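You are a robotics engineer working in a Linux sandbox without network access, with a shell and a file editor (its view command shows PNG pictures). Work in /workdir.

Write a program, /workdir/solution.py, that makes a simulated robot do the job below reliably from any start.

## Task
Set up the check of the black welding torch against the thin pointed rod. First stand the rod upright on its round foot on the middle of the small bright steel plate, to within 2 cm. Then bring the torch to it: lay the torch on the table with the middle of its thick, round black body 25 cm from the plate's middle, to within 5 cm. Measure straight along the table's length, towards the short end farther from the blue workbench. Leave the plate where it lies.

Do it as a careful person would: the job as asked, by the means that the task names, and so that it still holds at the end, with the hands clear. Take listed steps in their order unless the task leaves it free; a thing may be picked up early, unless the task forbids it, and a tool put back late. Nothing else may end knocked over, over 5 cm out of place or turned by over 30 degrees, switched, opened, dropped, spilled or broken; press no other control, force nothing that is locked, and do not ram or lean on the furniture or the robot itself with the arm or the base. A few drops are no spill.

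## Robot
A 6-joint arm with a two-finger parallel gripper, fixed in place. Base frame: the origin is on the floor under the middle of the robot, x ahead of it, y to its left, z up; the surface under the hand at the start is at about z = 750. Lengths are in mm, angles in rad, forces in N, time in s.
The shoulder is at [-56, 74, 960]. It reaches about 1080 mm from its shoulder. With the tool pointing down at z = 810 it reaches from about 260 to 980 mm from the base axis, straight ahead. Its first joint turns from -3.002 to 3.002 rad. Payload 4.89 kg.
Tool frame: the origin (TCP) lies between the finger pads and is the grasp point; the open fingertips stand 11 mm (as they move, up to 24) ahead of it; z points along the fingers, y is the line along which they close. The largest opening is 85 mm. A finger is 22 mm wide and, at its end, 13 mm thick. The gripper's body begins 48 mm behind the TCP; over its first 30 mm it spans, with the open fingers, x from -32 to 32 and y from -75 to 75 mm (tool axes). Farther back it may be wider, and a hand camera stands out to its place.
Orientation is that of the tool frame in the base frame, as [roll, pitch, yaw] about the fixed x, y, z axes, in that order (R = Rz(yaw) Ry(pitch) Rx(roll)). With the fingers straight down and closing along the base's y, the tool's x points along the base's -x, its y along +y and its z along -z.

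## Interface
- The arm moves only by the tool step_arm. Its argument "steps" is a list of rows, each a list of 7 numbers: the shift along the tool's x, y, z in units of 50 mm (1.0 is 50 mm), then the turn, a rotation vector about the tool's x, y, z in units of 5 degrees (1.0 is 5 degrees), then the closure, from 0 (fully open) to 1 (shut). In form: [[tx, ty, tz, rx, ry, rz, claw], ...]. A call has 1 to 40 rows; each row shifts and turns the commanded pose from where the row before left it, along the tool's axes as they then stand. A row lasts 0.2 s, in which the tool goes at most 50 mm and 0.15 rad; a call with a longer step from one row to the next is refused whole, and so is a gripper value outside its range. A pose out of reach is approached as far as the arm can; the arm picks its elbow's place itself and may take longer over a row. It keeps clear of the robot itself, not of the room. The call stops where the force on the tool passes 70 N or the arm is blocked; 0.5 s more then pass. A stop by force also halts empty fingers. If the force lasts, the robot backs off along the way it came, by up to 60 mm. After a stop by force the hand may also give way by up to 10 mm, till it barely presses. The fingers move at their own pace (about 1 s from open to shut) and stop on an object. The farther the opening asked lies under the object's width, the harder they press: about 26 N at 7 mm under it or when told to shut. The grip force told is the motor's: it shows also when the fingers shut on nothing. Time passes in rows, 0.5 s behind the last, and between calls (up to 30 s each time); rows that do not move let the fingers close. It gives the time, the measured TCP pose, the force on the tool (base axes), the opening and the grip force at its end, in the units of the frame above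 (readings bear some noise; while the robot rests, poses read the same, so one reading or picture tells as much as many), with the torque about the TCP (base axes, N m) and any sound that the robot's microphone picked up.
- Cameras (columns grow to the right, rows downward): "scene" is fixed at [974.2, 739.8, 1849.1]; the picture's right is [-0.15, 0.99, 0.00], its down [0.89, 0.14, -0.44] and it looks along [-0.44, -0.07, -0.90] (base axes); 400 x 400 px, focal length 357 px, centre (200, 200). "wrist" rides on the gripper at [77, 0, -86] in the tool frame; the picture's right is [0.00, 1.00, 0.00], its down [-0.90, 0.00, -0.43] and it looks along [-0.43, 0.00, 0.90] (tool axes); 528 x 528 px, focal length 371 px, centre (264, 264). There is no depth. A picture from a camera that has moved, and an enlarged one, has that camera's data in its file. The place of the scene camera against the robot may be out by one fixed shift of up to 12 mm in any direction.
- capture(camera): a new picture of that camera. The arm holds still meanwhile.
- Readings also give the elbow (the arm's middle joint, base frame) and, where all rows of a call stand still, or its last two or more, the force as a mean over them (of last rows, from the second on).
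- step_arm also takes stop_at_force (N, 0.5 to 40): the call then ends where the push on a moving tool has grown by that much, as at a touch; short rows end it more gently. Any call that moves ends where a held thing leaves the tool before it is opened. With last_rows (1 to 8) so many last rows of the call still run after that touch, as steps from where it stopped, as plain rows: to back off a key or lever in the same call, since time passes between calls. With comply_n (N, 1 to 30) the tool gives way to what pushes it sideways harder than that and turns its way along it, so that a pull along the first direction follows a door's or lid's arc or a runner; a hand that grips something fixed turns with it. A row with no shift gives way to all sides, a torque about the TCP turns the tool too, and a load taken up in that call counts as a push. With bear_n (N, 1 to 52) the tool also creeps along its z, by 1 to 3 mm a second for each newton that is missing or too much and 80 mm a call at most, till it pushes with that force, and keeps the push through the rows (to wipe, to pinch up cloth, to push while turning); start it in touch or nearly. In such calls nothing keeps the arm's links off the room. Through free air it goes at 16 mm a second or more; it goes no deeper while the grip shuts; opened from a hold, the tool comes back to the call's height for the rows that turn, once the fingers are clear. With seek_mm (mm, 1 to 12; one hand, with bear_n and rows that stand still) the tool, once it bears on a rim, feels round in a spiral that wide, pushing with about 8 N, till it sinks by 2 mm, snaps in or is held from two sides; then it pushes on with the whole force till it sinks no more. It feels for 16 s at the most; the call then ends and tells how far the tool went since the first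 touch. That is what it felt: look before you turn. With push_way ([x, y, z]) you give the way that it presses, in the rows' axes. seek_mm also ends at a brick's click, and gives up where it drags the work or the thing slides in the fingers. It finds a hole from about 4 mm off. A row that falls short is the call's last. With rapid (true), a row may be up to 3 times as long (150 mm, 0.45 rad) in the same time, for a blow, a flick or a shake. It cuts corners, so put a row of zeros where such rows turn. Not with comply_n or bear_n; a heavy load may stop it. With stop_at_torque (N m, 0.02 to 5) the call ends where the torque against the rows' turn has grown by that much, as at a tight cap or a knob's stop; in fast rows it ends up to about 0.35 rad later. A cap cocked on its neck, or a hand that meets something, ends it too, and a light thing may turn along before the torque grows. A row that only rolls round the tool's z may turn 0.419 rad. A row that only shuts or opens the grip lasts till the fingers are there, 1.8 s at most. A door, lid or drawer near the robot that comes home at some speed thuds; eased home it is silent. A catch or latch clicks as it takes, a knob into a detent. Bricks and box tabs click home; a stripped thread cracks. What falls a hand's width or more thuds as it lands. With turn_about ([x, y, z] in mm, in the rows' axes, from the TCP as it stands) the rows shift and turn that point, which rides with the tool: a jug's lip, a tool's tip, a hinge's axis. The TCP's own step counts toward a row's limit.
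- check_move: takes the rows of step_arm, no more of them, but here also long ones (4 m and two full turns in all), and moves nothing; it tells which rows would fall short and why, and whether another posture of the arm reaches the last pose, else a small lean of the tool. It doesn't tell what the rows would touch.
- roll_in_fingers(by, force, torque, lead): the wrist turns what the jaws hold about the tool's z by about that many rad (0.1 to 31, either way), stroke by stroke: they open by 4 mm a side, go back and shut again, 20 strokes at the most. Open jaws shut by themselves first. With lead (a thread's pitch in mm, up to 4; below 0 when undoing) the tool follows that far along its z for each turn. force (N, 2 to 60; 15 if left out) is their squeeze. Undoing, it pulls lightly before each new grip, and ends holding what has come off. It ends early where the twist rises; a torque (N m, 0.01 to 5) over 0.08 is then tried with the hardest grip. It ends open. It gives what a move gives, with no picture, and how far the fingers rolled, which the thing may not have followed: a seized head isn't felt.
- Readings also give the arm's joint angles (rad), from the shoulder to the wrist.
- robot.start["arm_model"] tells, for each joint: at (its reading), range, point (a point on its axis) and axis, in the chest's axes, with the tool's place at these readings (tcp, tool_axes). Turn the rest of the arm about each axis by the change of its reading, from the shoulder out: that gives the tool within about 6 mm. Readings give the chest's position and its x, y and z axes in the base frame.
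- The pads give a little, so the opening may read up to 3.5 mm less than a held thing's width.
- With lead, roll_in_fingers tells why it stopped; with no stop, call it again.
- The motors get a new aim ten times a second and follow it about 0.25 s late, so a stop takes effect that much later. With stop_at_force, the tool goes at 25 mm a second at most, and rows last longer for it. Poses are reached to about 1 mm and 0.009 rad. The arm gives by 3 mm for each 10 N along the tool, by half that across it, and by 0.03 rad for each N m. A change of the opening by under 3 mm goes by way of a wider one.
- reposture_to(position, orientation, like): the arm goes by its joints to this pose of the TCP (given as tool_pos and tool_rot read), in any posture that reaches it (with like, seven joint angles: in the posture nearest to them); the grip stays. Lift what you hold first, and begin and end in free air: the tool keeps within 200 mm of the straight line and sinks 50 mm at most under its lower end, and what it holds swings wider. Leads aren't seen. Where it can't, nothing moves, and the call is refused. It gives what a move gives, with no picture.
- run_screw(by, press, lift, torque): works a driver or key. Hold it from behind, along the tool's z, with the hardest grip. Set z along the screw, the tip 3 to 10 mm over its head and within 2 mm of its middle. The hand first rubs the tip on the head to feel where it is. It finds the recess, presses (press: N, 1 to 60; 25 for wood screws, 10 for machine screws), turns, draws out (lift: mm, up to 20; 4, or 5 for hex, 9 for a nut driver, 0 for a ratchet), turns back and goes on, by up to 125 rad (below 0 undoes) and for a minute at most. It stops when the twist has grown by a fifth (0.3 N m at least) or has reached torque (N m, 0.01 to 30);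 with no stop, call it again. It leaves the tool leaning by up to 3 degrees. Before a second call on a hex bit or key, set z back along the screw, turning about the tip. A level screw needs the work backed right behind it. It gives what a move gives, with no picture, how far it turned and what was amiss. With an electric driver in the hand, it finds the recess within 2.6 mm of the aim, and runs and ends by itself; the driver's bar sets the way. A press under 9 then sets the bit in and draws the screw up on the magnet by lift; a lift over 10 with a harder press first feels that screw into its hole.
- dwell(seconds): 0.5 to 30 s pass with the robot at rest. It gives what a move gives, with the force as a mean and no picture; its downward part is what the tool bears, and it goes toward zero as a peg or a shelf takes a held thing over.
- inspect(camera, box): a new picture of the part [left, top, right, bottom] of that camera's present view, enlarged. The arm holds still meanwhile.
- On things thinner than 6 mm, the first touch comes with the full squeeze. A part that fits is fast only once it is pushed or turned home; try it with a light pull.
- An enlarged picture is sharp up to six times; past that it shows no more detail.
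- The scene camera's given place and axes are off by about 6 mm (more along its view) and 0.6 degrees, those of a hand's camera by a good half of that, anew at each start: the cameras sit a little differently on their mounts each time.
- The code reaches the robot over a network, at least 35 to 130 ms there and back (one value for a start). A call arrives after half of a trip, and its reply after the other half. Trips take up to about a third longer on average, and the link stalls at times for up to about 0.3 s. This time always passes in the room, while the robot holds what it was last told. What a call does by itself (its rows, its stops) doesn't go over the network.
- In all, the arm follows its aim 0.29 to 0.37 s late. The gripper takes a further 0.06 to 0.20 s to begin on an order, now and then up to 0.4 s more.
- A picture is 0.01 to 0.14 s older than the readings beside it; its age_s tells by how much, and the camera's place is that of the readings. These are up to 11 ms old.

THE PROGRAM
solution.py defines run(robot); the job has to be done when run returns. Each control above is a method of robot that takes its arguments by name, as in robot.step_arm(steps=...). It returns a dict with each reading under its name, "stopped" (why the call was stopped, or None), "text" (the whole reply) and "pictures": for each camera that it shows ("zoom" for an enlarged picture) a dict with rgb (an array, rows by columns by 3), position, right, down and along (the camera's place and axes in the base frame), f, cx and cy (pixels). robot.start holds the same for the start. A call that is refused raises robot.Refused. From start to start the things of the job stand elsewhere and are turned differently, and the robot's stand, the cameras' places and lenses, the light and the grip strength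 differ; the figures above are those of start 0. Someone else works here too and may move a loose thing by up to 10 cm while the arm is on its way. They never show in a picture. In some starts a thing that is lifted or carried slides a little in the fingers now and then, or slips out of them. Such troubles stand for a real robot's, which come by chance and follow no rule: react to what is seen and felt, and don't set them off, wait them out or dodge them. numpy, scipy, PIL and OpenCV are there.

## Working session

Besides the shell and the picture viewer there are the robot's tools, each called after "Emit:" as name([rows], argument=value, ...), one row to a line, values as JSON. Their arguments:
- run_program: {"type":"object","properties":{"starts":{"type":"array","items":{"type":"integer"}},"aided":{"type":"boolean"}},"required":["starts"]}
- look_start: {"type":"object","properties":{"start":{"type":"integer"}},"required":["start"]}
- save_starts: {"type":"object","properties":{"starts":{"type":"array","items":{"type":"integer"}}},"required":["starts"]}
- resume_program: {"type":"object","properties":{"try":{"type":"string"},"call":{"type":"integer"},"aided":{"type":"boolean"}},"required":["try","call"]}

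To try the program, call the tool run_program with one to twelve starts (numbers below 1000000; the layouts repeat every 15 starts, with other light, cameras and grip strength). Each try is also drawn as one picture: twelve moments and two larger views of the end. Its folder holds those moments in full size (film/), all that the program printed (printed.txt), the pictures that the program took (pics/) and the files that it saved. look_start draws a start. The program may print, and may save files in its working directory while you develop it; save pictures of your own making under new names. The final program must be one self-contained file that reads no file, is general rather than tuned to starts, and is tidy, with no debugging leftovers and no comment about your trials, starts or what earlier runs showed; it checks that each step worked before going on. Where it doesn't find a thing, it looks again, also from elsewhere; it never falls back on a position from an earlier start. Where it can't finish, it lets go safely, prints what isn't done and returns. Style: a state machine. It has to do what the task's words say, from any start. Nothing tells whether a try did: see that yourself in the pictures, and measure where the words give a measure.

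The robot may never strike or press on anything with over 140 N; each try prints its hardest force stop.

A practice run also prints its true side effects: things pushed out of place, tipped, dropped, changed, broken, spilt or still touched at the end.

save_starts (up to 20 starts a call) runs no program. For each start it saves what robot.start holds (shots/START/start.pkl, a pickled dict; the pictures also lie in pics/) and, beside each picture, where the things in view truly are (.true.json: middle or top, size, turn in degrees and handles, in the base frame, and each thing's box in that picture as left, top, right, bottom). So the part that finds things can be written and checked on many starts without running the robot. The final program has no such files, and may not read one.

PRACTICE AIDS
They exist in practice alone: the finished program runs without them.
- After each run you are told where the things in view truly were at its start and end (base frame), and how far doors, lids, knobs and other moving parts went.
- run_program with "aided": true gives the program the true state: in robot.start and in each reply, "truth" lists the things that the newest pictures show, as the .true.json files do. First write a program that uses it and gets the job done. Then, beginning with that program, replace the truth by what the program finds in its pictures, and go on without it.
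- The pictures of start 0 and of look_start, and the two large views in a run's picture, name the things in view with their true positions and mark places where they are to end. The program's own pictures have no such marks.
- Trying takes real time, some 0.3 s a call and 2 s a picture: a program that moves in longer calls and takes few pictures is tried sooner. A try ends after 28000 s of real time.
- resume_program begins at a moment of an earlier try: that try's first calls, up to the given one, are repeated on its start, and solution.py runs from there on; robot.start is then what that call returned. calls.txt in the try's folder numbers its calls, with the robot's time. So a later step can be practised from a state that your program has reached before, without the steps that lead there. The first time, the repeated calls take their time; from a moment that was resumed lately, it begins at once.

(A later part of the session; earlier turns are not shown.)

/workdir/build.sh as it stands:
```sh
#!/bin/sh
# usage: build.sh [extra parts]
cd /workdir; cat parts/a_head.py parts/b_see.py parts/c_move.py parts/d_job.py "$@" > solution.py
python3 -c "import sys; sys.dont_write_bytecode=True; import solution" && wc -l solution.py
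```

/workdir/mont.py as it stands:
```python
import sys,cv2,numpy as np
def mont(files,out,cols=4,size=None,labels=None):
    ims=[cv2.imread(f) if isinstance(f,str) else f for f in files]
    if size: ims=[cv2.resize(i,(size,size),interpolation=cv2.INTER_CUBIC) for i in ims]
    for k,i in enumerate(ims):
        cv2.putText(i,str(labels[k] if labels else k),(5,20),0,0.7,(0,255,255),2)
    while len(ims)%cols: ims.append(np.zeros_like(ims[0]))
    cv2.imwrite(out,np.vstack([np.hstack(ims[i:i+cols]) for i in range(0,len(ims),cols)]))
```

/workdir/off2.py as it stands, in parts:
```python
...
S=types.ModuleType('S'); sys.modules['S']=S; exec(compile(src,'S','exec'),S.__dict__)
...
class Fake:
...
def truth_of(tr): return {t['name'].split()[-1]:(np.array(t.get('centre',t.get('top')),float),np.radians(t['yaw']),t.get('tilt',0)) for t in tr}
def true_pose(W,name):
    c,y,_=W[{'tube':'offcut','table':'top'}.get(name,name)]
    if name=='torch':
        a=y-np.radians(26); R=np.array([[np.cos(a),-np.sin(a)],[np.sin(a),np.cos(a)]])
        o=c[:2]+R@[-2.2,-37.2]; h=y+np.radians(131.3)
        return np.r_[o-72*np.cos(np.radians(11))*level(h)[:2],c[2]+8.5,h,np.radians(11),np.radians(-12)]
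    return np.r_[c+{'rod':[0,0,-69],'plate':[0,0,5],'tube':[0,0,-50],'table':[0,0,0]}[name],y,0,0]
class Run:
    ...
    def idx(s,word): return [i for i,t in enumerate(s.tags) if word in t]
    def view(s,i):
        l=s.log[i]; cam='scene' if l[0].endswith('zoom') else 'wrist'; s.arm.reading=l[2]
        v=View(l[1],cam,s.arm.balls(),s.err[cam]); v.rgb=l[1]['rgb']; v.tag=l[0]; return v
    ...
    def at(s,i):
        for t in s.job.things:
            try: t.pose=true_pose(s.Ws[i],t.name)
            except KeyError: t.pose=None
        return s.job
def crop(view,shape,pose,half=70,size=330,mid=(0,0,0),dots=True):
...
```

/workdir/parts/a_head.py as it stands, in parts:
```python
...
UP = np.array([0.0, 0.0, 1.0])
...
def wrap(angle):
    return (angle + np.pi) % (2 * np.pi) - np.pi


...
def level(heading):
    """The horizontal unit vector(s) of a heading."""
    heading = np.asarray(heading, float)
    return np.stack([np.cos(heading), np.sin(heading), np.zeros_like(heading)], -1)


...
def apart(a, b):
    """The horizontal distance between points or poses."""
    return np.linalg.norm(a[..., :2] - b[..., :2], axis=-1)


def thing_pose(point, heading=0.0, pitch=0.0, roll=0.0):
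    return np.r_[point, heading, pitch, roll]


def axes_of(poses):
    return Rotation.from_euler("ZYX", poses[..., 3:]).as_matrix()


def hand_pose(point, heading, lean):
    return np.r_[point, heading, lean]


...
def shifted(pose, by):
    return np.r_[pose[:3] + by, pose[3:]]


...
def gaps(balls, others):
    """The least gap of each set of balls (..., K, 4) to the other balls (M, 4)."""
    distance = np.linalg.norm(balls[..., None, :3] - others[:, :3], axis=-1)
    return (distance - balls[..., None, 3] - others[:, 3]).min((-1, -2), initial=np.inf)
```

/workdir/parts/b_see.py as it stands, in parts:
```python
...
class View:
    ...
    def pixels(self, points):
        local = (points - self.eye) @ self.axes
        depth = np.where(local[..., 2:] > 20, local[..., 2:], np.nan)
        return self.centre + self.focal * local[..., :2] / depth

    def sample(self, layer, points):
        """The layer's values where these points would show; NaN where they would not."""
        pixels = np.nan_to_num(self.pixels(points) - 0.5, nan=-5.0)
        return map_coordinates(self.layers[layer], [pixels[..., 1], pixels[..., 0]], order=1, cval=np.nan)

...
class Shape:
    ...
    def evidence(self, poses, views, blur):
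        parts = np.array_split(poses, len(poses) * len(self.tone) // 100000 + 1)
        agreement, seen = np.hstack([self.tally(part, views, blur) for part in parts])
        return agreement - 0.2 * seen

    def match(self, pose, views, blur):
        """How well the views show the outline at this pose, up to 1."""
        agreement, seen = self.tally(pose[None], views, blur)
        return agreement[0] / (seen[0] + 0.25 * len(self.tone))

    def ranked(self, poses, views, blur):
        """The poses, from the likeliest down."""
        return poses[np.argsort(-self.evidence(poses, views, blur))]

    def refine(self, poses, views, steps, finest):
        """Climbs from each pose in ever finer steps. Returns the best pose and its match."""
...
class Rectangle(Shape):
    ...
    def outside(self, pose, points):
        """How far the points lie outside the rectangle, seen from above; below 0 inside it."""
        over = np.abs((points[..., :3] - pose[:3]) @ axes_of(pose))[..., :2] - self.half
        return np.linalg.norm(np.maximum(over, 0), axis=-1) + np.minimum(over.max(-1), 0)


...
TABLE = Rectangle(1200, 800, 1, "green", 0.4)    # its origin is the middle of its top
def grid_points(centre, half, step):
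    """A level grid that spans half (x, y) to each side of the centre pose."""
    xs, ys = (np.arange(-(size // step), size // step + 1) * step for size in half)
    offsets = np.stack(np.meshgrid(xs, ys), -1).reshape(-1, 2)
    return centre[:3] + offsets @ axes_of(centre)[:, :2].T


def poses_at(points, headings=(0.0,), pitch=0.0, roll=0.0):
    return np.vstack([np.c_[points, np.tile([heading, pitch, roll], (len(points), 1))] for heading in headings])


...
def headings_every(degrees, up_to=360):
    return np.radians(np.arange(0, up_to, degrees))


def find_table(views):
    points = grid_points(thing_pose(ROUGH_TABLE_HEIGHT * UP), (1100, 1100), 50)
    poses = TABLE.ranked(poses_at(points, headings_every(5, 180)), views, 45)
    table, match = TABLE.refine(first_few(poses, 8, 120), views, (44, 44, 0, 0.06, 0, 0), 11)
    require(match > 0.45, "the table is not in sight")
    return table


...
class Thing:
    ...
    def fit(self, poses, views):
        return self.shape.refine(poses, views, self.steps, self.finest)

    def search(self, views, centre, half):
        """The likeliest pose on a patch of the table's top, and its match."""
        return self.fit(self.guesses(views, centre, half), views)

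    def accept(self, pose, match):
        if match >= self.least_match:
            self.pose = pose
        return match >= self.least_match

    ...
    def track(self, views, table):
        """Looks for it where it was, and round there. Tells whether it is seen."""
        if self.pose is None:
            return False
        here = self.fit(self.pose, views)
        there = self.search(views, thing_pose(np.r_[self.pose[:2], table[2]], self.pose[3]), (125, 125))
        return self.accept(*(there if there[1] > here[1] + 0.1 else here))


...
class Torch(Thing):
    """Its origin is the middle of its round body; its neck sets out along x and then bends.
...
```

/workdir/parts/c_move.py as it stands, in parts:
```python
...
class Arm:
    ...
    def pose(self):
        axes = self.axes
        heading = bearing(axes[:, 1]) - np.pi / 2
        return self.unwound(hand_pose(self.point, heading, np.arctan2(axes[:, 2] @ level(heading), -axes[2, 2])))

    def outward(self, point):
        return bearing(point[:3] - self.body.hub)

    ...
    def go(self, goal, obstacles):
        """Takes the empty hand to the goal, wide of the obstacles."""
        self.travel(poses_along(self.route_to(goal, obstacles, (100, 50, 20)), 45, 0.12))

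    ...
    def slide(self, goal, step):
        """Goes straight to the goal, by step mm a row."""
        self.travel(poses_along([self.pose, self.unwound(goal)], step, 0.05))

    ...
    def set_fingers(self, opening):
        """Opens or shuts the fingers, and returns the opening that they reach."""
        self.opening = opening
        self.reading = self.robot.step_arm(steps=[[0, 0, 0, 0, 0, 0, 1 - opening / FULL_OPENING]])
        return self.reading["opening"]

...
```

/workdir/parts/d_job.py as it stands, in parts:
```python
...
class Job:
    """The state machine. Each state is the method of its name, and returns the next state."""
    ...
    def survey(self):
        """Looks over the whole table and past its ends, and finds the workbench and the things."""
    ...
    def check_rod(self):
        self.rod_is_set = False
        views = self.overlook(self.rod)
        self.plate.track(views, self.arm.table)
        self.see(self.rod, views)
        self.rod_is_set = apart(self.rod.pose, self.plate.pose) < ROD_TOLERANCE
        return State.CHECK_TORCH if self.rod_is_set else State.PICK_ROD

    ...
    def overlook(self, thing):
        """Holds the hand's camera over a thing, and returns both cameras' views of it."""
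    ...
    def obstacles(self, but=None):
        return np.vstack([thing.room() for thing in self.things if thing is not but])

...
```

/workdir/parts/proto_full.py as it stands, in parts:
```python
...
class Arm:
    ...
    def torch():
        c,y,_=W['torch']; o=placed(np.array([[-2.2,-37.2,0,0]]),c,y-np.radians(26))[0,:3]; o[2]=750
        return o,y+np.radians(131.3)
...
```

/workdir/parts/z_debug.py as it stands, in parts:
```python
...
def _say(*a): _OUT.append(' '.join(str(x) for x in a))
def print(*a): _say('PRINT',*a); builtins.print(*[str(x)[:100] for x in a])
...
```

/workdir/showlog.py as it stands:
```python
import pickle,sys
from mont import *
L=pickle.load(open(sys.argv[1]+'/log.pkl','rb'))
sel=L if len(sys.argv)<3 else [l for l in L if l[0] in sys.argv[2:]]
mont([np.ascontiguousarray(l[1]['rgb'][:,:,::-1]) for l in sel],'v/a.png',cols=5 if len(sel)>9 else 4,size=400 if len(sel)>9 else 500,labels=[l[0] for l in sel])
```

```bash
cd /workdir && grep -A22 'STATE place_torch' runs/022_start35/out.txt | tail -5 | cut -c1-170; tail -12 runs/022_start35/out.txt | cut -c1-170; python3 - <<'E'
from off2 import *
ims=[]
for d in ('runs/022_start35','runs/022_start30'):
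    R=Run(d); idx=R.idx('check_torch')[-4:]
    j=R.at(idx[0]); T=j.torch.pose.copy()
    for a in (0,2):
        vs=[R.view(i) for i in idx[a:a+2]]
        j.torch.pose=T.copy(); p,m=j.torch.fit(T,vs); print(d,T,'fit from truth',p,m, 'match at truth',Torch.shape.match(T,vs,2.25))
        p2,m2=j.torch.search(vs,thing_pose(np.r_[T[:2],750],T[3]),(125,125)); print('   search',p2,m2)
        for v in vs: ims.append(crop(v,Torch.shape,p,half=200,size=480,mid=(80,0,0)))
mont(ims,'v/a.png',cols=4,size=480)
E
```

```text
STATE check_rod
    #93 t=192.6 rows 25 -> [168.3, 892.4, 1017.4] open 85.3 F [0.1, -0.2, -0.3] 
  track plate True m=[0.85 0.85] [ 189. 1063.  759.  136.    0.    0.] err [ 1.  0. -1.] 0.1s
  track rod True m=[0.59 0.59] [ 189. 1063.  759.   83.    0.    0.] err [ 1.  2. -1.] tilt 0/1 0.2s
STATE check_torch
STATE check_rod
    #93 t=192.6 rows 25 -> [168.3, 892.4, 1017.4] open 85.3 F [0.1, -0.2, -0.3] 
  track plate True m=[0.85 0.85] [ 189. 1063.  759.  136.    0.    0.] err [ 1.  0. -1.] 0.1s
  track rod True m=[0.59 0.59] [ 189. 1063.  759.   83.    0.    0.] err [ 1.  2. -1.] tilt 0/1 0.2s
STATE check_torch
    #97 t=195.2 rows 5 -> [330.3, 787.0, 1097.2] open 85.3 F [-0.1, -0.2, 0.2] 
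  track torch True m=[0.35 0.41] [366. 875. 797. 188.  12. -14.] err [ -1. -14.  -1.] -1deg BAD 2.2s
  track plate True m=[0.85 0.85] [ 190. 1063.  759.  134.    0.    0.] err [ 2.  0. -1.] 0.2s
  track torch True m=[0.35 0.43] [366. 870. 797. 183.  12. -14.] err [ -1. -19.  -1.] -5deg BAD 2.0s
  track rod True m=[0.65 0.65] [ 190. 1063.  759.   83.    0.    0.] err [ 2.  2. -1.] tilt 0/1 0.3s
  track tube False m=[0.   0.16] [159. 450. 749.   0.   0.   0.] err [ 0.  1. -1.] 0.1s
PRINT The rod stands on the middle of the plate, and the torch lies 25 cm from it.
runs/022_start35 [367.21 889.18 797.5    3.29   0.19  -0.21] fit from truth [364.96 888.43 797.5    3.27   0.19  -0.21] 0.4181963126780804 match at truth 0.3243511035762343
   search [365.71 889.18 797.5    3.27   0.2   -0.24] 0.41824171956650974
runs/022_start35 [367.21 889.18 797.5    3.29   0.19  -0.21] fit from truth [364.96 889.93 797.5    3.27   0.19  -0.21] 0.4292048714930357 match at truth 0.301845587051209
   search [365.09 889.7  797.5    3.27   0.2   -0.24] 0.4307824908159293
runs/022_start30 [382.35 824.19 804.5    3.18   0.19  -0.21] fit from truth [378.6  821.19 804.5    3.15   0.19  -0.21] 0.364065950602963 match at truth 0.3031193744736953
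   search [380.37 828.68 797.5    3.18   0.2   -0.24] 0.37975195600666656
runs/022_start30 [382.35 824.19 804.5    3.18   0.19  -0.21] fit from truth [377.85 821.19 804.5    3.15   0.19  -0.21] 0.3565513143213526 match at truth 0.3057751026290075
   search [380.37 828.68 797.5    3.18   0.2   -0.24] 0.39330081159072616
```

View /workdir/v/a.png

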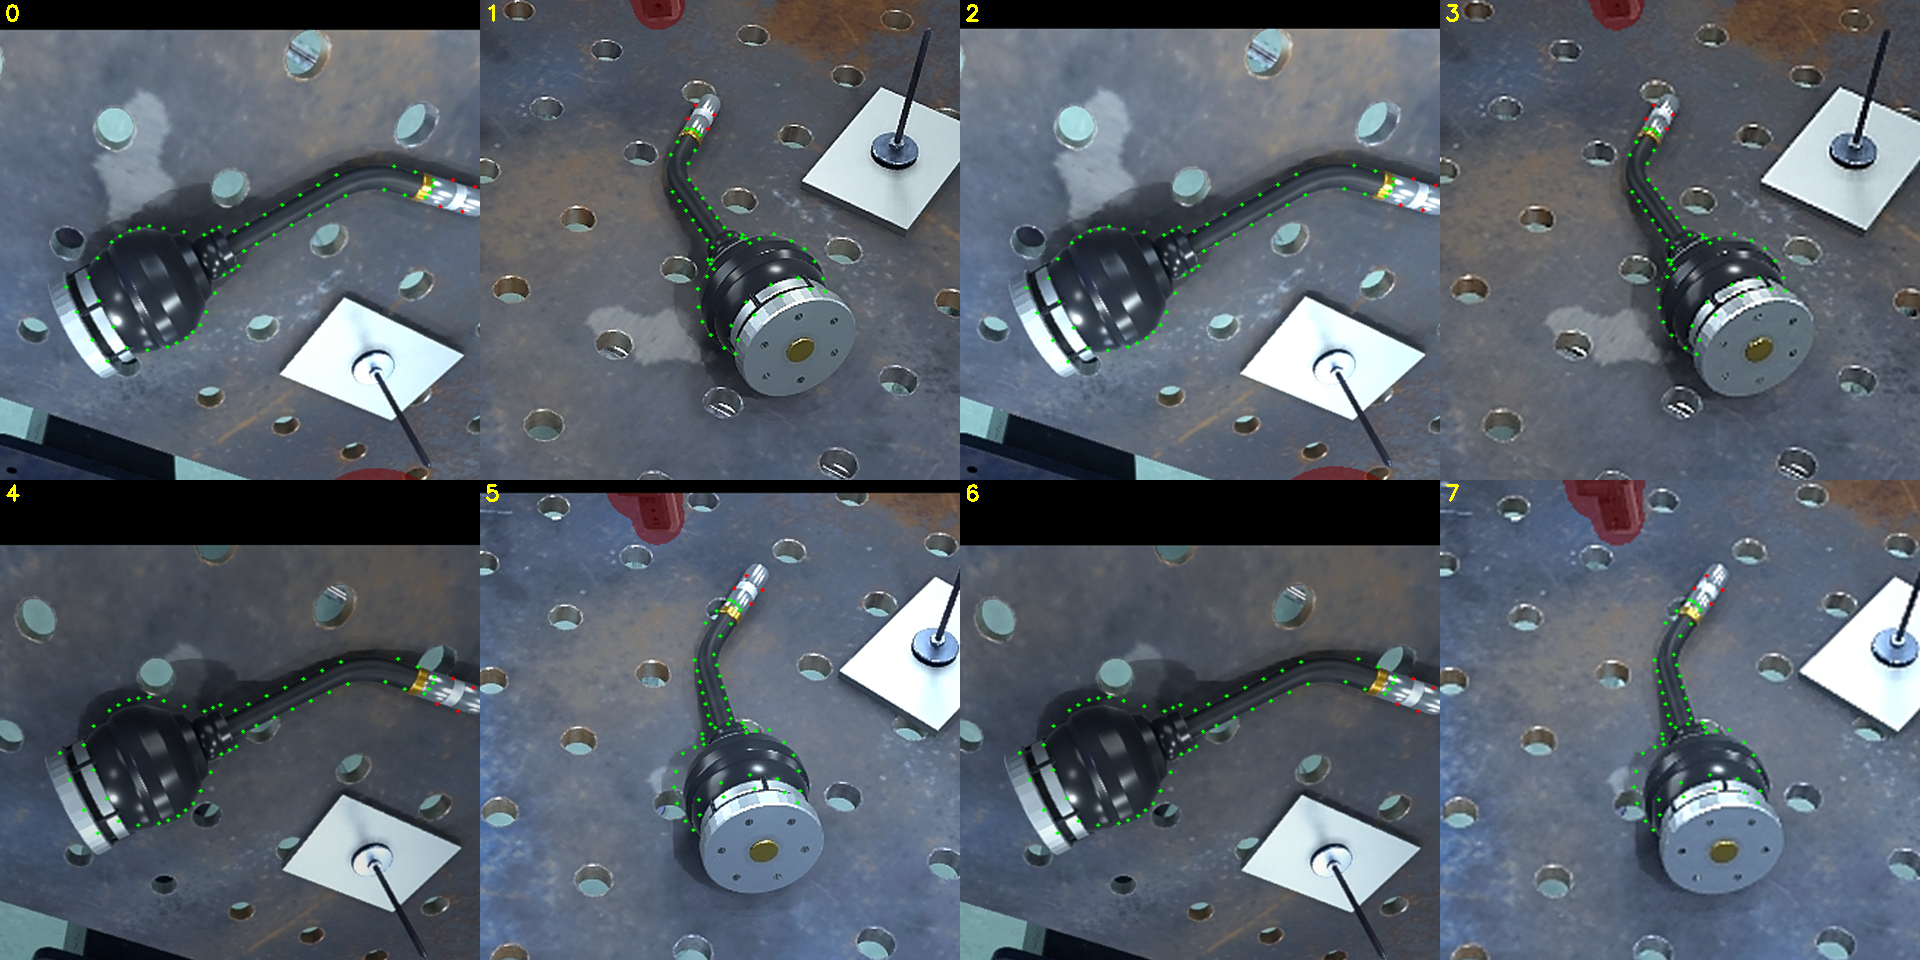

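```bash
cd /workdir && python3 - <<'E'
from off2 import *
ims=[]
R=Run('runs/022_start30'); idx=R.idx('check_torch')[-4:]
j=R.at(idx[0]); T=j.torch.pose.copy()
vs=[R.view(i) for i in R.idx('check_rod')[-2:]+idx]
P=[np.r_[T[:2]+[0,dy],R.z+48,T[3]+dh,np.radians([p,r])] for p in (0,5,11) for r in (-14,-25,-35) for dy in (0,10,20) for dh in (0,0.1,-0.1)]
P=Torch.shape.ranked(np.array(P),vs,6)[:8]
p,m=Torch.shape.refine(P,vs,(6,6,3,0.05,0.05,0.1),0.75); print(p[:3]-[0,0,R.z],np.degrees(p[3:]),m)
for v in vs[1:5]: ims.append(crop(v,Torch.shape,p,half=200,size=480,mid=(80,0,0)))
mont(ims,'v/a.png',cols=4,size=480)
E
```

```text
[383.1  830.44  45.  ] [181.23  14.94 -30.73] 0.5468012299526316
```

View /workdir/v/a.png

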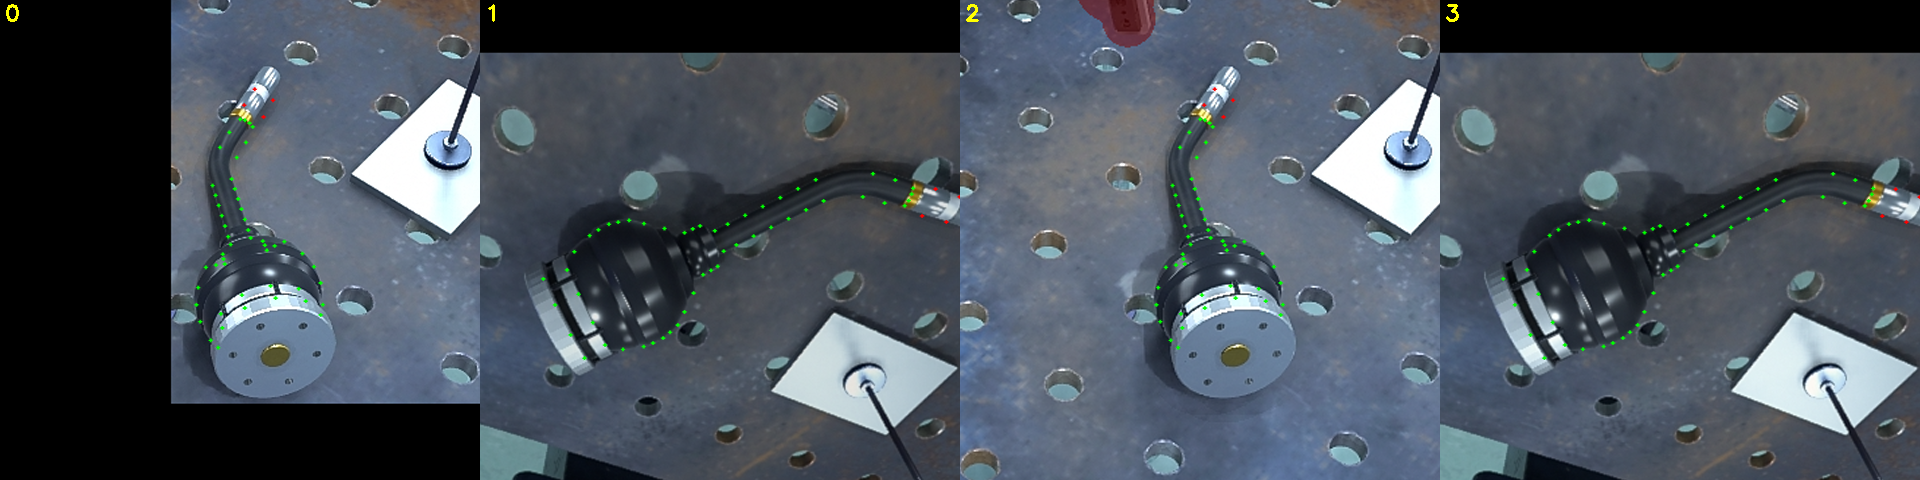

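```bash
cd /workdir && python3 - <<'E'
import re
p='parts/b_see.py'; s=open(p).read()
s=s.replace("""        return self.accept(*(there if there[1] > here[1] + 0.1 else here))
""","""        doubt = 0.1 if apart(here[0], there[0]) > 30 else 0.02
        return self.accept(*(there if there[1] > here[1] + doubt else here))
""")
open(p,'w').write(s)
E
cat > parts/t_topple.py <<'E'

def _knock(job, rng):
    arm=job.arm; rod=job.rod.pose
    for _ in range(40):
        h=rng.uniform(-np.pi,np.pi)
        if gaps(np.array([[*(rod[:3]+w*level(h)),30] for w in range(0,200,20)]),job.obstacles(job.rod))>10 and TABLE.outside(arm.table,rod[:3]+170*level(h))<-40: break
    hh=arm.outward(rod)
    a=hand_pose(rod[:3]+125*UP-50*level(h),hh,0.2); b=hand_pose(rod[:3]+110*UP+130*level(h),hh,0.2)
    arm.set_fingers(0); arm.go(shifted(a,90*UP),job.obstacles()); arm.slide(a,20); arm.slide(b,10); arm.slide(shifted(b,100*UP),20)
    _say('knocked towards',np.degrees(h))
def _test(job):
    rng=np.random.default_rng(int(abs(job.arm.point).sum()*10)+1)
    job.find_table(); job.survey(); job.check_rod(); _knock(job,rng)
    job.overlook(job.rod)
    with suppress(Trouble): job.survey()
E
./build.sh parts/z_debug.py parts/t_topple.py
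```

```text
1199 solution.py
```

Emit:
run_program(starts=[39,40,41,42], aided=true)

```text
start 39: the program ran to its end; ended at 81 s after 56 calls; force stops 0; side effects: rod tipped; picture: runs/023_start39/film.png
truly, at the start (base frame, mm): thin pointed rod middle [384.0, 759.0, 819.0], turned 77.0 degrees; bright test plate middle [248.0, 984.0, 755.0], turned -45.0 degrees; welding torch middle [660.0, 569.0, 789.0], turned 26.0 degrees; welding table top top [247.0, 672.0, 750.0], turned -45.0 degrees
truly, at the end (base frame, mm): thin pointed rod middle [330.0, 681.0, 762.0], turned 163.0 degrees; bright test plate middle [248.0, 984.0, 755.0], turned -45.0 degrees; welding torch middle [660.0, 569.0, 789.0], turned 26.0 degrees; welding table top top [247.0, 672.0, 750.0], turned -45.0 degrees
4 states; 1 BAD; cpu 70

start 40: the program ran to its end; ended at 84 s after 56 calls; force stops 0; side effects: rod tipped; picture: runs/023_start40/film.png
truly, at the start (base frame, mm): thin pointed rod middle [528.0, 407.0, 819.0], turned -18.0 degrees; bright test plate middle [218.0, 743.0, 755.0], turned -45.0 degrees; welding torch middle [695.0, 534.0, 789.0], turned 26.0 degrees; welding table top top [283.0, 636.0, 750.0], turned -45.0 degrees; tube offcut middle [250.0, 287.0, 800.0], turned -45.0 degrees; gas nozzle middle [553.0, 612.0, 761.0], turned 26.0 degrees
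truly, at the end (base frame, mm): thin pointed rod middle [429.0, 423.0, 759.0], turned -96.0 degrees; bright test plate middle [218.0, 743.0, 755.0], turned -45.0 degrees; welding torch middle [695.0, 534.0, 789.0], turned 26.0 degrees; welding table top top [283.0, 636.0, 750.0], turned -45.0 degrees
4 states; 1 BAD; cpu 71

start 41: the program ran to its end; ended at 57 s after 31 calls; force stops 1, the hardest at 70 N; side effects: rod is still touched; picture: runs/023_start41/film.png
truly, at the start (base frame, mm): thin pointed rod middle [273.0, 510.0, 819.0], turned 68.0 degrees; bright test plate middle [97.0, 906.0, 755.0], turned -45.0 degrees; welding torch middle [730.0, 499.0, 789.0], turned 26.0 degrees; welding table top top [318.0, 601.0, 750.0], turned -45.0 degrees; tube offcut middle [256.0, 327.0, 800.0], turned -45.0 degrees; gas nozzle middle [589.0, 577.0, 761.0], turned 26.0 degrees
truly, at the end (base frame, mm): thin pointed rod middle [277.0, 515.0, 820.0], turned 68.0 degrees; bright test plate middle [97.0, 906.0, 755.0], turned -45.0 degrees; welding torch middle [730.0, 499.0, 789.0], turned 26.0 degrees; welding table top top [318.0, 601.0, 750.0], turned -45.0 degrees; tube offcut middle [256.0, 327.0, 800.0], turned -45.0 degrees; gas nozzle middle [589.0, 577.0, 761.0], turned 26.0 degrees

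    require(not stopped, f"the arm did not get there ({stopped})")
    ~~~~~~~^^^^^^^^^^^^^^^^^^^^^^^^^^^^^^^^^^^^^^^^^^^^^^^^^^^^^^^
  File "solution.py", line 29, in require
    raise Trouble(trouble)
<run_path>.Trouble: the arm did not get there (stopped in row 7: the force on the tool passed its limit at 70 N (the readings are from after the stop); the commanded pose is now the measured one)

3 states; 0 BAD; cpu 34

start 42: the program ran to its end; ended at 0 s after 2 calls; force stops 0; side effects: none; picture: runs/023_start42/film.png
truly, at the start (base frame, mm): thin pointed rod middle [533.0, 16.0, 819.0], turned -62.0 degrees; bright test plate middle [788.0, 465.0, 755.0], turned -90.0 degrees; welding torch middle [819.0, -64.0, 789.0], turned -19.0 degrees; welding table top top [600.0, 300.0, 750.0], turned -90.0 degrees; tube offcut middle [240.0, 150.0, 800.0], turned -90.0 degrees; gas nozzle middle [774.0, 91.0, 761.0], turned -19.0 degrees
truly, at the end (base frame, mm): thin pointed rod middle [533.0, 16.0, 819.0], turned -62.0 degrees; bright test plate middle [788.0, 465.0, 755.0], turned -90.0 degrees; welding torch middle [819.0, -64.0, 789.0], turned -19.0 degrees; welding table top top [600.0, 300.0, 750.0], turned -90.0 degrees; tube offcut middle [240.0, 150.0, 800.0], turned -90.0 degrees; gas nozzle middle [774.0, 91.0, 761.0], turned -19.0 degrees
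 self.cameras.capture("wrist")])
                     ~~~~~~~~~~^^^^^^^^^^^^^^^^^^^^^^^^^^^^^^^^^^^^^^^^^^^^^^^^^^^^^^^^^^^^^^^^
  File "solution.py", line 307, in find_table
    require(match > 0.45, "the table is not in sight")
    ~~~~~~~^^^^^^^^^^^^^^^^^^^^^^^^^^^^^^^^^^^^^^^^^^^
  File "solution.py", line 29, in require
    raise Trouble(trouble)
<run_path>.Trouble: the table is not in sight

1 states; 0 BAD; cpu 3
```

```bash
cd /workdir && head -8 runs/023_start42/out.txt | cut -c1-200; grep -h -m1 ' table ' runs/0*/out.txt | awk '{print}' | sed 's/(array.*//' | awk '{print $NF}' | sort | uniq -c | head -30; python3 showlog.py runs/023_start42
```

```text
STATE find_table
  table [589.   489.   750.     1.58   0.     0.  ] 0.38 (array([600., 300., 750.]), np.float64(-1.5707963267948966), 0)
Traceback (most recent call last):
  File "solution.py", line 1178, in run
    (globals().get('_test') or Job.run)(j)
    ~~~~~~~~~~~~~~~~~~~~~~~~~~~~~~~~~~~^^^
  File "solution.py", line 1197, in _test
    job.find_table(); job.survey(); job.check_rod(); _knock(job,rng)
```

View /workdir/v/a.png

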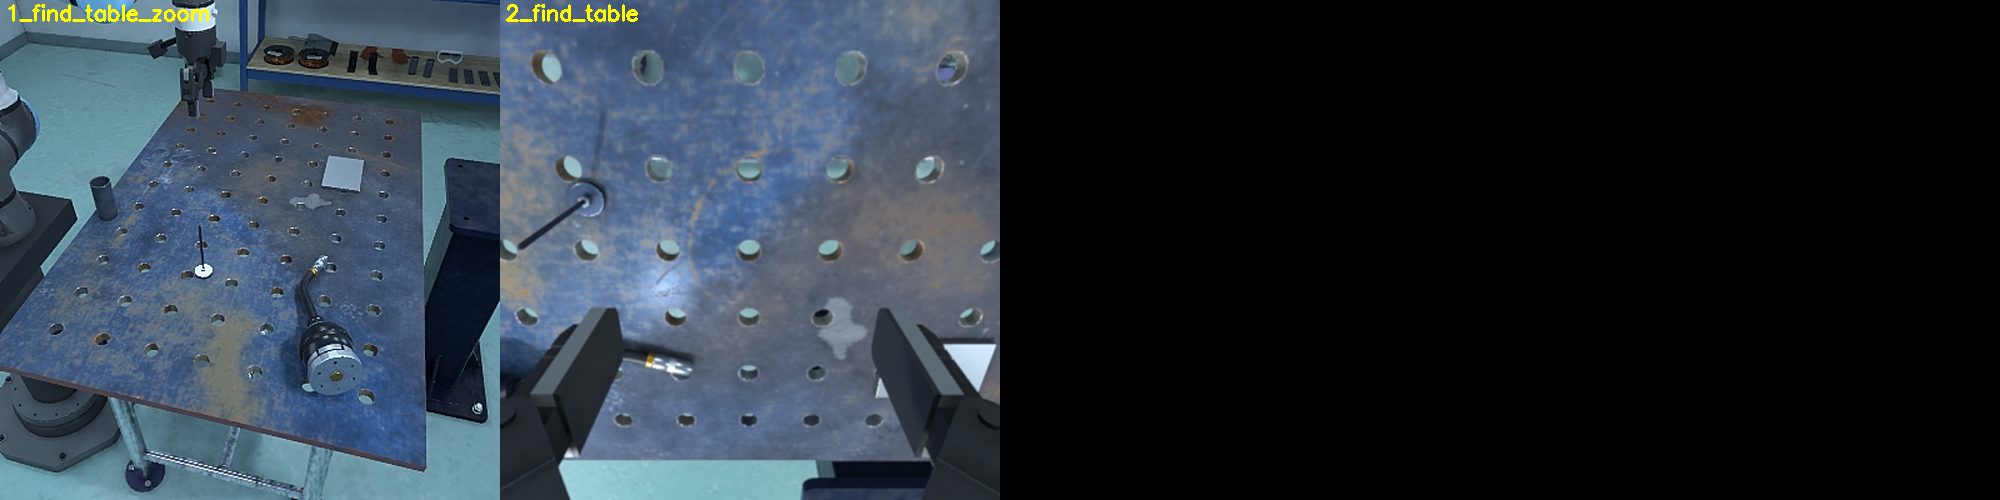

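Emit:
save_starts(starts=[42,57,72,87,102,43,44,45,46,47,48,49,50,51,52,53,54,55,56,58])

```text
shots/42: start.pkl, pics/000_scene.true.json, pics/000_wrist.true.json
shots/57: start.pkl, pics/000_scene.true.json, pics/000_wrist.true.json
shots/72: start.pkl, pics/000_scene.true.json, pics/000_wrist.true.json
shots/87: start.pkl, pics/000_scene.true.json, pics/000_wrist.true.json
shots/102: start.pkl, pics/000_scene.true.json, pics/000_wrist.true.json
shots/43: start.pkl, pics/000_scene.true.json, pics/000_wrist.true.json
shots/44: start.pkl, pics/000_scene.true.json, pics/000_wrist.true.json
shots/45: start.pkl, pics/000_scene.true.json, pics/000_wrist.true.json
shots/46: start.pkl, pics/000_scene.true.json, pics/000_wrist.true.json
shots/47: start.pkl, pics/000_scene.true.json, pics/000_wrist.true.json
shots/48: start.pkl, pics/000_scene.true.json, pics/000_wrist.true.json
shots/49: start.pkl, pics/000_scene.true.json, pics/000_wrist.true.json
shots/50: start.pkl, pics/000_scene.true.json, pics/000_wrist.true.json
shots/51: start.pkl, pics/000_scene.true.json, pics/000_wrist.true.json
shots/52: start.pkl, pics/000_scene.true.json, pics/000_wrist.true.json
shots/53: start.pkl, pics/000_scene.true.json, pics/000_wrist.true.json
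shots/54: start.pkl, pics/000_scene.true.json, pics/000_wrist.true.json
shots/55: start.pkl, pics/000_scene.true.json, pics/000_wrist.true.json
shots/56: start.pkl, pics/000_scene.true.json, pics/000_wrist.true.json
shots/58: start.pkl, pics/000_scene.true.json, pics/000_wrist.true.json
```

```bash
cd /workdir && ls shots shots/42 shots/42/pics; cat > t_tab3.py <<'E'
from off2 import *
import json
def load(d):
    st=pickle.load(open(d+'/start.pkl','rb')); j=Job(Fake(st))
    vs=[]
    for c in ('scene','wrist'):
        v=j.cameras.view(st['pictures'][c],c); v.rgb=st['pictures'][c]['rgb']; vs.append(v)
    tr=[]
    for f in glob.glob(d+'/pics/*.true.json'):
        t=json.load(open(f)); tr+= t if isinstance(t,list) else t.get('things',t.get('truth'))
    tr+=st.get('truth') or []
    return vs,true_pose(truth_of(tr),'table')
def dirs():
    ds={int(os.path.basename(d)):d for d in glob.glob('shots/*')}
    for d in sorted(glob.glob('runs/0*_start*')):
        if os.path.exists(d+'/start.pkl') and os.path.exists(d+'/cal.pkl'): ds.setdefault(int(d.split('start')[1]),d)
    return sorted(ds.items(),key=lambda x:(x[0]%15,x[0]))
if __name__=='__main__':
    S.require=lambda *a:None
    for n,d in dirs():
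        try: vs,T=load(d)
        except KeyError: print(n,'no truth'); continue
        p=find_table(vs); pt,mt=TABLE.refine(T,vs,(22,22,0,0.03,0,0),11)
        print(n%15,n,'err',apart(p,T).round(),np.degrees(wrap(2*(p[3]-T[3]))/2).round(),'m',TABLE.match(p,vs,33).round(2),'true',mt.round(2),'ev',TABLE.evidence(np.array([p,pt]),vs,11))
E
python3 t_tab3.py
```

```text
shots:
0
1
10
102
11
12
13
14
2
3
4
42
43
44
45
46
47
48
49
5
50
51
52
53
54
55
56
57
58
6
7
72
8
87
9

shots/42:
pics
start.pkl

shots/42/pics:
000_scene.json
000_scene.png
000_scene.true.json
000_wrist.json
000_wrist.png
000_wrist.true.json
0 0 err 4.0 0.0 m 0.57 true 0.56 ev [7.24 6.9 ]
0 15 err 16.0 0.0 m 0.6 true 0.57 ev [7.98 8.13]
0 30 err 7.0 0.0 m 0.63 true 0.63 ev [9.2  9.13]
0 45 err 12.0 -1.0 m 0.53 true 0.55 ev [6.52 6.2 ]
1 1 err 16.0 0.0 m 0.5 true 0.5 ev [6.87 6.87]
1 16 err 0.0 0.0 m 0.61 true 0.61 ev [7.9 7.9]
1 31 err 11.0 0.0 m 0.57 true 0.57 ev [7.7 7.7]
1 46 err 20.0 0.0 m 0.59 true 0.59 ev [7.36 7.29]
2 2 err 14.0 0.0 m 0.52 true 0.52 ev [6.31 5.84]
2 17 err 7.0 0.0 m 0.59 true 0.6 ev [7.88 8.1 ]
2 32 err 7.0 1.0 m 0.62 true 0.63 ev [8.25 8.6 ]
2 47 err 15.0 -1.0 m 0.53 true 0.6 ev [7.56 7.24]
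3 3 err 7.0 1.0 m 0.61 true 0.59 ev [10.29  9.25]
3 18 err 26.0 -1.0 m 0.5 true 0.51 ev [6.67 6.69]
3 33 err 7.0 1.0 m 0.59 true 0.58 ev [7.36 7.28]
3 48 err 17.0 -1.0 m 0.61 true 0.59 ev [8.66 8.98]
4 4 err 20.0 0.0 m 0.6 true 0.6 ev [7.67 7.56]
4 19 err 22.0 0.0 m 0.44 true 0.44 ev [4.86 4.86]
4 34 err 18.0 -0.0 m 0.57 true 0.57 ev [9.18 8.8 ]
4 49 err 0.0 -0.0 m 0.47 true 0.48 ev [8.59 8.46]
5 5 err 37.0 -1.0 m 0.47 true 0.54 ev [5.13 5.44]
5 20 err 15.0 0.0 m 0.45 true 0.46 ev [6.44 6.43]
5 35 err 12.0 -1.0 m 0.57 true 0.59 ev [10.14 10.18]
5 50 err 18.0 0.0 m 0.55 true 0.58 ev [6.89 6.28]
6 6 err 6.0 1.0 m 0.49 true 0.5 ev [7.26 8.33]
6 21 err 26.0 -0.0 m 0.49 true 0.49 ev [4.94 4.51]
6 36 err 15.0 2.0 m 0.42 true 0.48 ev [5.56 5.66]
6 51 err 15.0 0.0 m 0.56 true 0.56 ev [4.38 4.53]
7 7 err 15.0 -2.0 m 0.48 true 0.47 ev [5.56 5.76]
7 22 err 7.0 -1.0 m 0.57 true 0.57 ev [7.98 8.11]
7 37 err 1.0 0.0 m 0.58 true 0.58 ev [8.66 8.67]
7 52 err 14.0 0.0 m 0.58 true 0.56 ev [8.79 8.84]
8 8 err 0.0 1.0 m 0.52 true 0.52 ev [9.13 8.92]
8 23 err 0.0 0.0 m 0.5 true 0.5 ev [6.11 6.11]
8 38 err 16.0 0.0 m 0.58 true 0.58 ev [6.91 6.91]
8 53 err 16.0 0.0 m 0.6 true 0.6 ev [7.75 7.75]
9 9 err 11.0 0.0 m 0.52 true 0.52 ev [5.82 5.91]
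9 24 err 294.0 -89.0 m 0.4 true 0.54 ev [4.65 5.22]
9 39 err 7.0 0.0 m 0.48 true 0.51 ev [6.32 6.43]
9 54 err 11.0 0.0 m 0.58 true 0.58 ev [8.58 8.58]
10 10 err 17.0 -1.0 m 0.57 true 0.58 ev [7.34 7.56]
10 25 err 10.0 1.0 m 0.52 true 0.53 ev [5.01 4.77]
10 40 err 11.0 1.0 m 0.53 true 0.53 ev [7.11 7.04]
10 55 err 16.0 -1.0 m 0.54 true 0.54 ev [7.04 6.56]
11 11 err 3.0 0.0 m 0.48 true 0.48 ev [5.11 5.11]
11 26 err 14.0 0.0 m 0.52 true 0.53 ev [6.52 6.45]
11 41 err 6.0 1.0 m 0.47 true 0.5 ev [5.39 5.46]
11 56 err 17.0 0.0 m 0.48 true 0.48 ev [6.45 6.5 ]
12 12 err 16.0 1.0 m 0.5 true 0.5 ev [6.83 6.83]
12 27 err 7.0 0.0 m 0.58 true 0.55 ev [9.54 9.37]
12 42 err 200.0 1.0 m 0.39 true 0.29 ev [4.66 4.49]
12 57 err 16.0 -0.0 m 0.44 true 0.45 ev [4.91 5.05]
12 72 err 11.0 0.0 m 0.51 true 0.51 ev [4.97 4.97]
12 87 err 11.0 0.0 m 0.57 true 0.57 ev [9.13 9.13]
12 102 err 25.0 -1.0 m 0.51 true 0.51 ev [5.31 5.31]
13 13 err 3.0 1.0 m 0.59 true 0.59 ev [7.6  7.21]
13 28 err 21.0 -1.0 m 0.51 true 0.55 ev [6.42 7.01]
13 43 err 3.0 -1.0 m 0.57 true 0.56 ev [7.79 8.25]
13 58 err 8.0 0.0 m 0.56 true 0.55 ev [7.67 7.77]
14 14 err 7.0 0.0 m 0.59 true 0.59 ev [5.67 6.22]
14 29 err 3.0 0.0 m 0.57 true 0.58 ev [8.09 7.52]
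14 44 err 10.0 1.0 m 0.42 true 0.42 ev [3.98 4.35]
```

```bash
cd /workdir && python3 - <<'E'
from t_tab3 import *
D=dict(dirs()); ims=[];lab=[]
for n in (42,24,57,44,19,36):
    vs,T=load(D[n]); v=vs[0]
    g=v.layers['green']; lo,hi=np.nanpercentile(g,[2,98])
    a=np.ascontiguousarray(v.rgb[:,:,::-1]).copy(); b=cv2.cvtColor(np.clip((np.nan_to_num(g,nan=lo)-lo)/(hi-lo)*255,0,255).astype(np.uint8),cv2.COLOR_GRAY2BGR)
    for x,y in v.pixels(T[:3]+TABLE.points@axes_of(T).T):
        if np.isfinite(x): cv2.circle(b,(int(x),int(y)),2,(0,0,255),-1)
    ims+=[a,b]; lab+=[n,f'{lo:.1f}..{hi:.1f}']
mont(ims,'v/a.png',cols=4,size=420,labels=[str(l) for l in lab])
E
```

```text
(no output)
```

View /workdir/v/a.png

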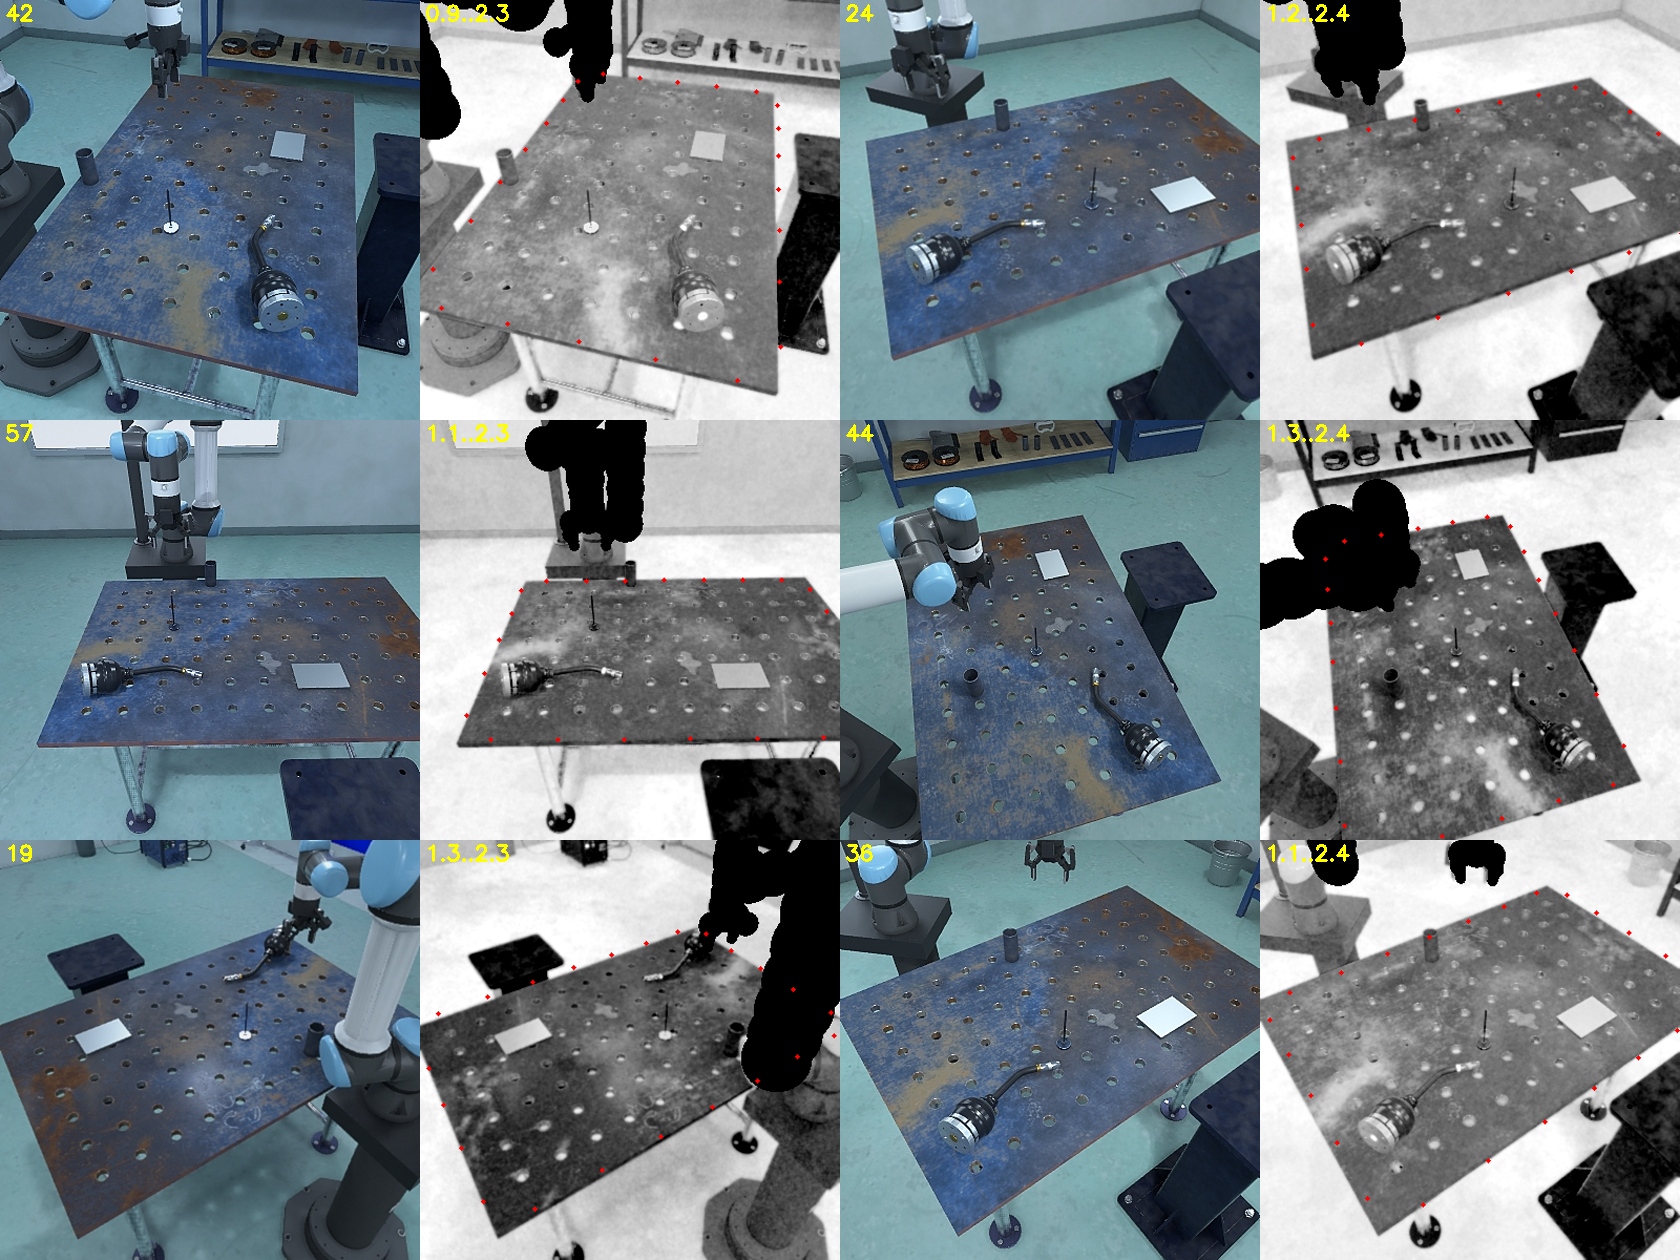

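```bash
cd /workdir && cat > t_tab4.py <<'E'
from t_tab3 import *
import itertools
DATA=[]
for n,d in dirs():
    try: DATA.append((n,*load(d)))
    except KeyError: pass
def rect(nl,nw,soft,tone=1):
    r=Rectangle(1200,800,tone,'green',soft)
    rim=np.array([(t,s,0,s) for t in np.linspace(-1+1/nl,1-1/nl,nl) for s in (-1,1)]+[(s,t,s,0) for t in np.linspace(-1+1/nw,1-1/nw,nw) for s in (-1,1)])
    r.points=np.c_[rim[:,:2]*r.half,np.zeros(len(rim))]; r.normals=np.c_[rim[:,2:],np.zeros(len(rim))]
    r.tone=np.full(len(rim),tone); r.depth=np.full(len(rim),400.); return r
def trial(name,shape,ev,keep=16):
    res=[]; t0=time.time()
    for n,vs,T in DATA:
        pts=grid_points(thing_pose(750*UP),(1100,1100),70); pts=pts[np.linalg.norm(pts[:,:2],axis=1)<1150]
        P=poses_at(pts,headings_every(7.5,180)); e=ev(shape,P,vs); o=np.argsort(-e)
        far=(apart(P,T)>130)|(np.abs(wrap(2*(P[:,3]-T[3])))>0.6)
        res.append((n,e[~far].max(),e[far].max()))
    r=np.array(res); g=(r[:,1]-r[:,2])/r[:,1]; o=np.argsort(g)[:4]
    print(name.ljust(30),'margin med %.2f'%np.median(g),'worst',[(int(r[i,0]),round(g[i],2)) for i in o],'%.0fs'%(time.time()-t0),flush=True)
if __name__=='__main__':
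    trial('base',TABLE,lambda s,P,vs:s.evidence(P,vs,60))
    R=rect(12,8,0.4)
    trial('40pts',R,lambda s,P,vs:s.evidence(P,vs,60))
    trial('40pts scene only',R,lambda s,P,vs:s.evidence(P,vs[:1],60))
    trial('40pts scene only 100',R,lambda s,P,vs:s.evidence(P,vs[:1],100))
    trial('40pts equal',R,lambda s,P,vs:2*s.evidence(P,vs[:1],60)+s.evidence(P,vs[1:],60))
    trial('40pts soft .8 scene',rect(12,8,0.8),lambda s,P,vs:s.evidence(P,vs[:1],60))
E
python3 t_tab4.py
```

```text
base                           margin med 0.41 worst [(42, np.float64(0.02)), (7, np.float64(0.13)), (34, np.float64(0.16)), (44, np.float64(0.2))] 34s
40pts                          margin med 0.43 worst [(12, np.float64(0.01)), (50, np.float64(0.13)), (7, np.float64(0.21)), (42, np.float64(0.21))] 64s
40pts scene only               margin med 0.50 worst [(7, np.float64(0.14)), (42, np.float64(0.16)), (19, np.float64(0.25)), (44, np.float64(0.25))] 44s
40pts scene only 100           margin med 0.33 worst [(44, np.float64(-0.32)), (7, np.float64(-0.17)), (42, np.float64(-0.12)), (45, np.float64(0.07))] 43s
40pts equal                    margin med 0.48 worst [(7, np.float64(0.18)), (50, np.float64(0.18)), (42, np.float64(0.2)), (19, np.float64(0.23))] 69s
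40pts soft .8 scene            margin med 0.55 worst [(7, np.float64(0.06)), (42, np.float64(0.19)), (44, np.float64(0.3)), (19, np.float64(0.3))] 34s
```

```bash
cd /workdir && cat > t_tab5.py <<'E'
from t_tab4 import *
inner=grid_points(thing_pose(np.zeros(3)),(560,360),80)*[1,360/320,1]
print(len(inner))
def region(P,v,k,d=0.3,pc=90):
    g=v.layers['green']
    key=f'floor{d}{pc}'
    if key not in v.layers: v.layers[key]=np.where(v.open,cv2.medianBlur((g>np.nanpercentile(g,pc)-d).astype(np.uint8),7),np.nan)
    f=v.sample(key,P[:,None,:3]+inner@axes_of(P).transpose(0,2,1))
    return np.nansum(1-(1+k)*f,1)/len(inner)
R=rect(12,8,0.4)
if __name__=='__main__':
    trial('region k2',R,lambda s,P,vs:region(P,vs[0],2))
    trial('region k4',R,lambda s,P,vs:region(P,vs[0],4))
    trial('region k4+edge',R,lambda s,P,vs:10*region(P,vs[0],4)+s.evidence(P,vs[:1],60))
    trial('region k4+edge both',R,lambda s,P,vs:20*region(P,vs[0],4)+2*s.evidence(P,vs[:1],60)+s.evidence(P,vs[1:],60))
E
python3 t_tab5.py
```

```text
135
region k2                      margin med 0.19 worst [(44, np.float64(-0.02)), (55, np.float64(0.03)), (42, np.float64(0.05)), (43, np.float64(0.09))] 66s
region k4                      margin med 0.29 worst [(55, np.float64(-0.08)), (44, np.float64(0.0)), (6, np.float64(0.06)), (41, np.float64(0.09))] 68s
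region k4+edge                 margin med 0.47 worst [(42, np.float64(0.08)), (44, np.float64(0.24)), (7, np.float64(0.26)), (36, np.float64(0.27))] 124s
region k4+edge both            margin med 0.49 worst [(42, np.float64(0.08)), (44, np.float64(0.24)), (7, np.float64(0.27)), (36, np.float64(0.27))] 147s
```

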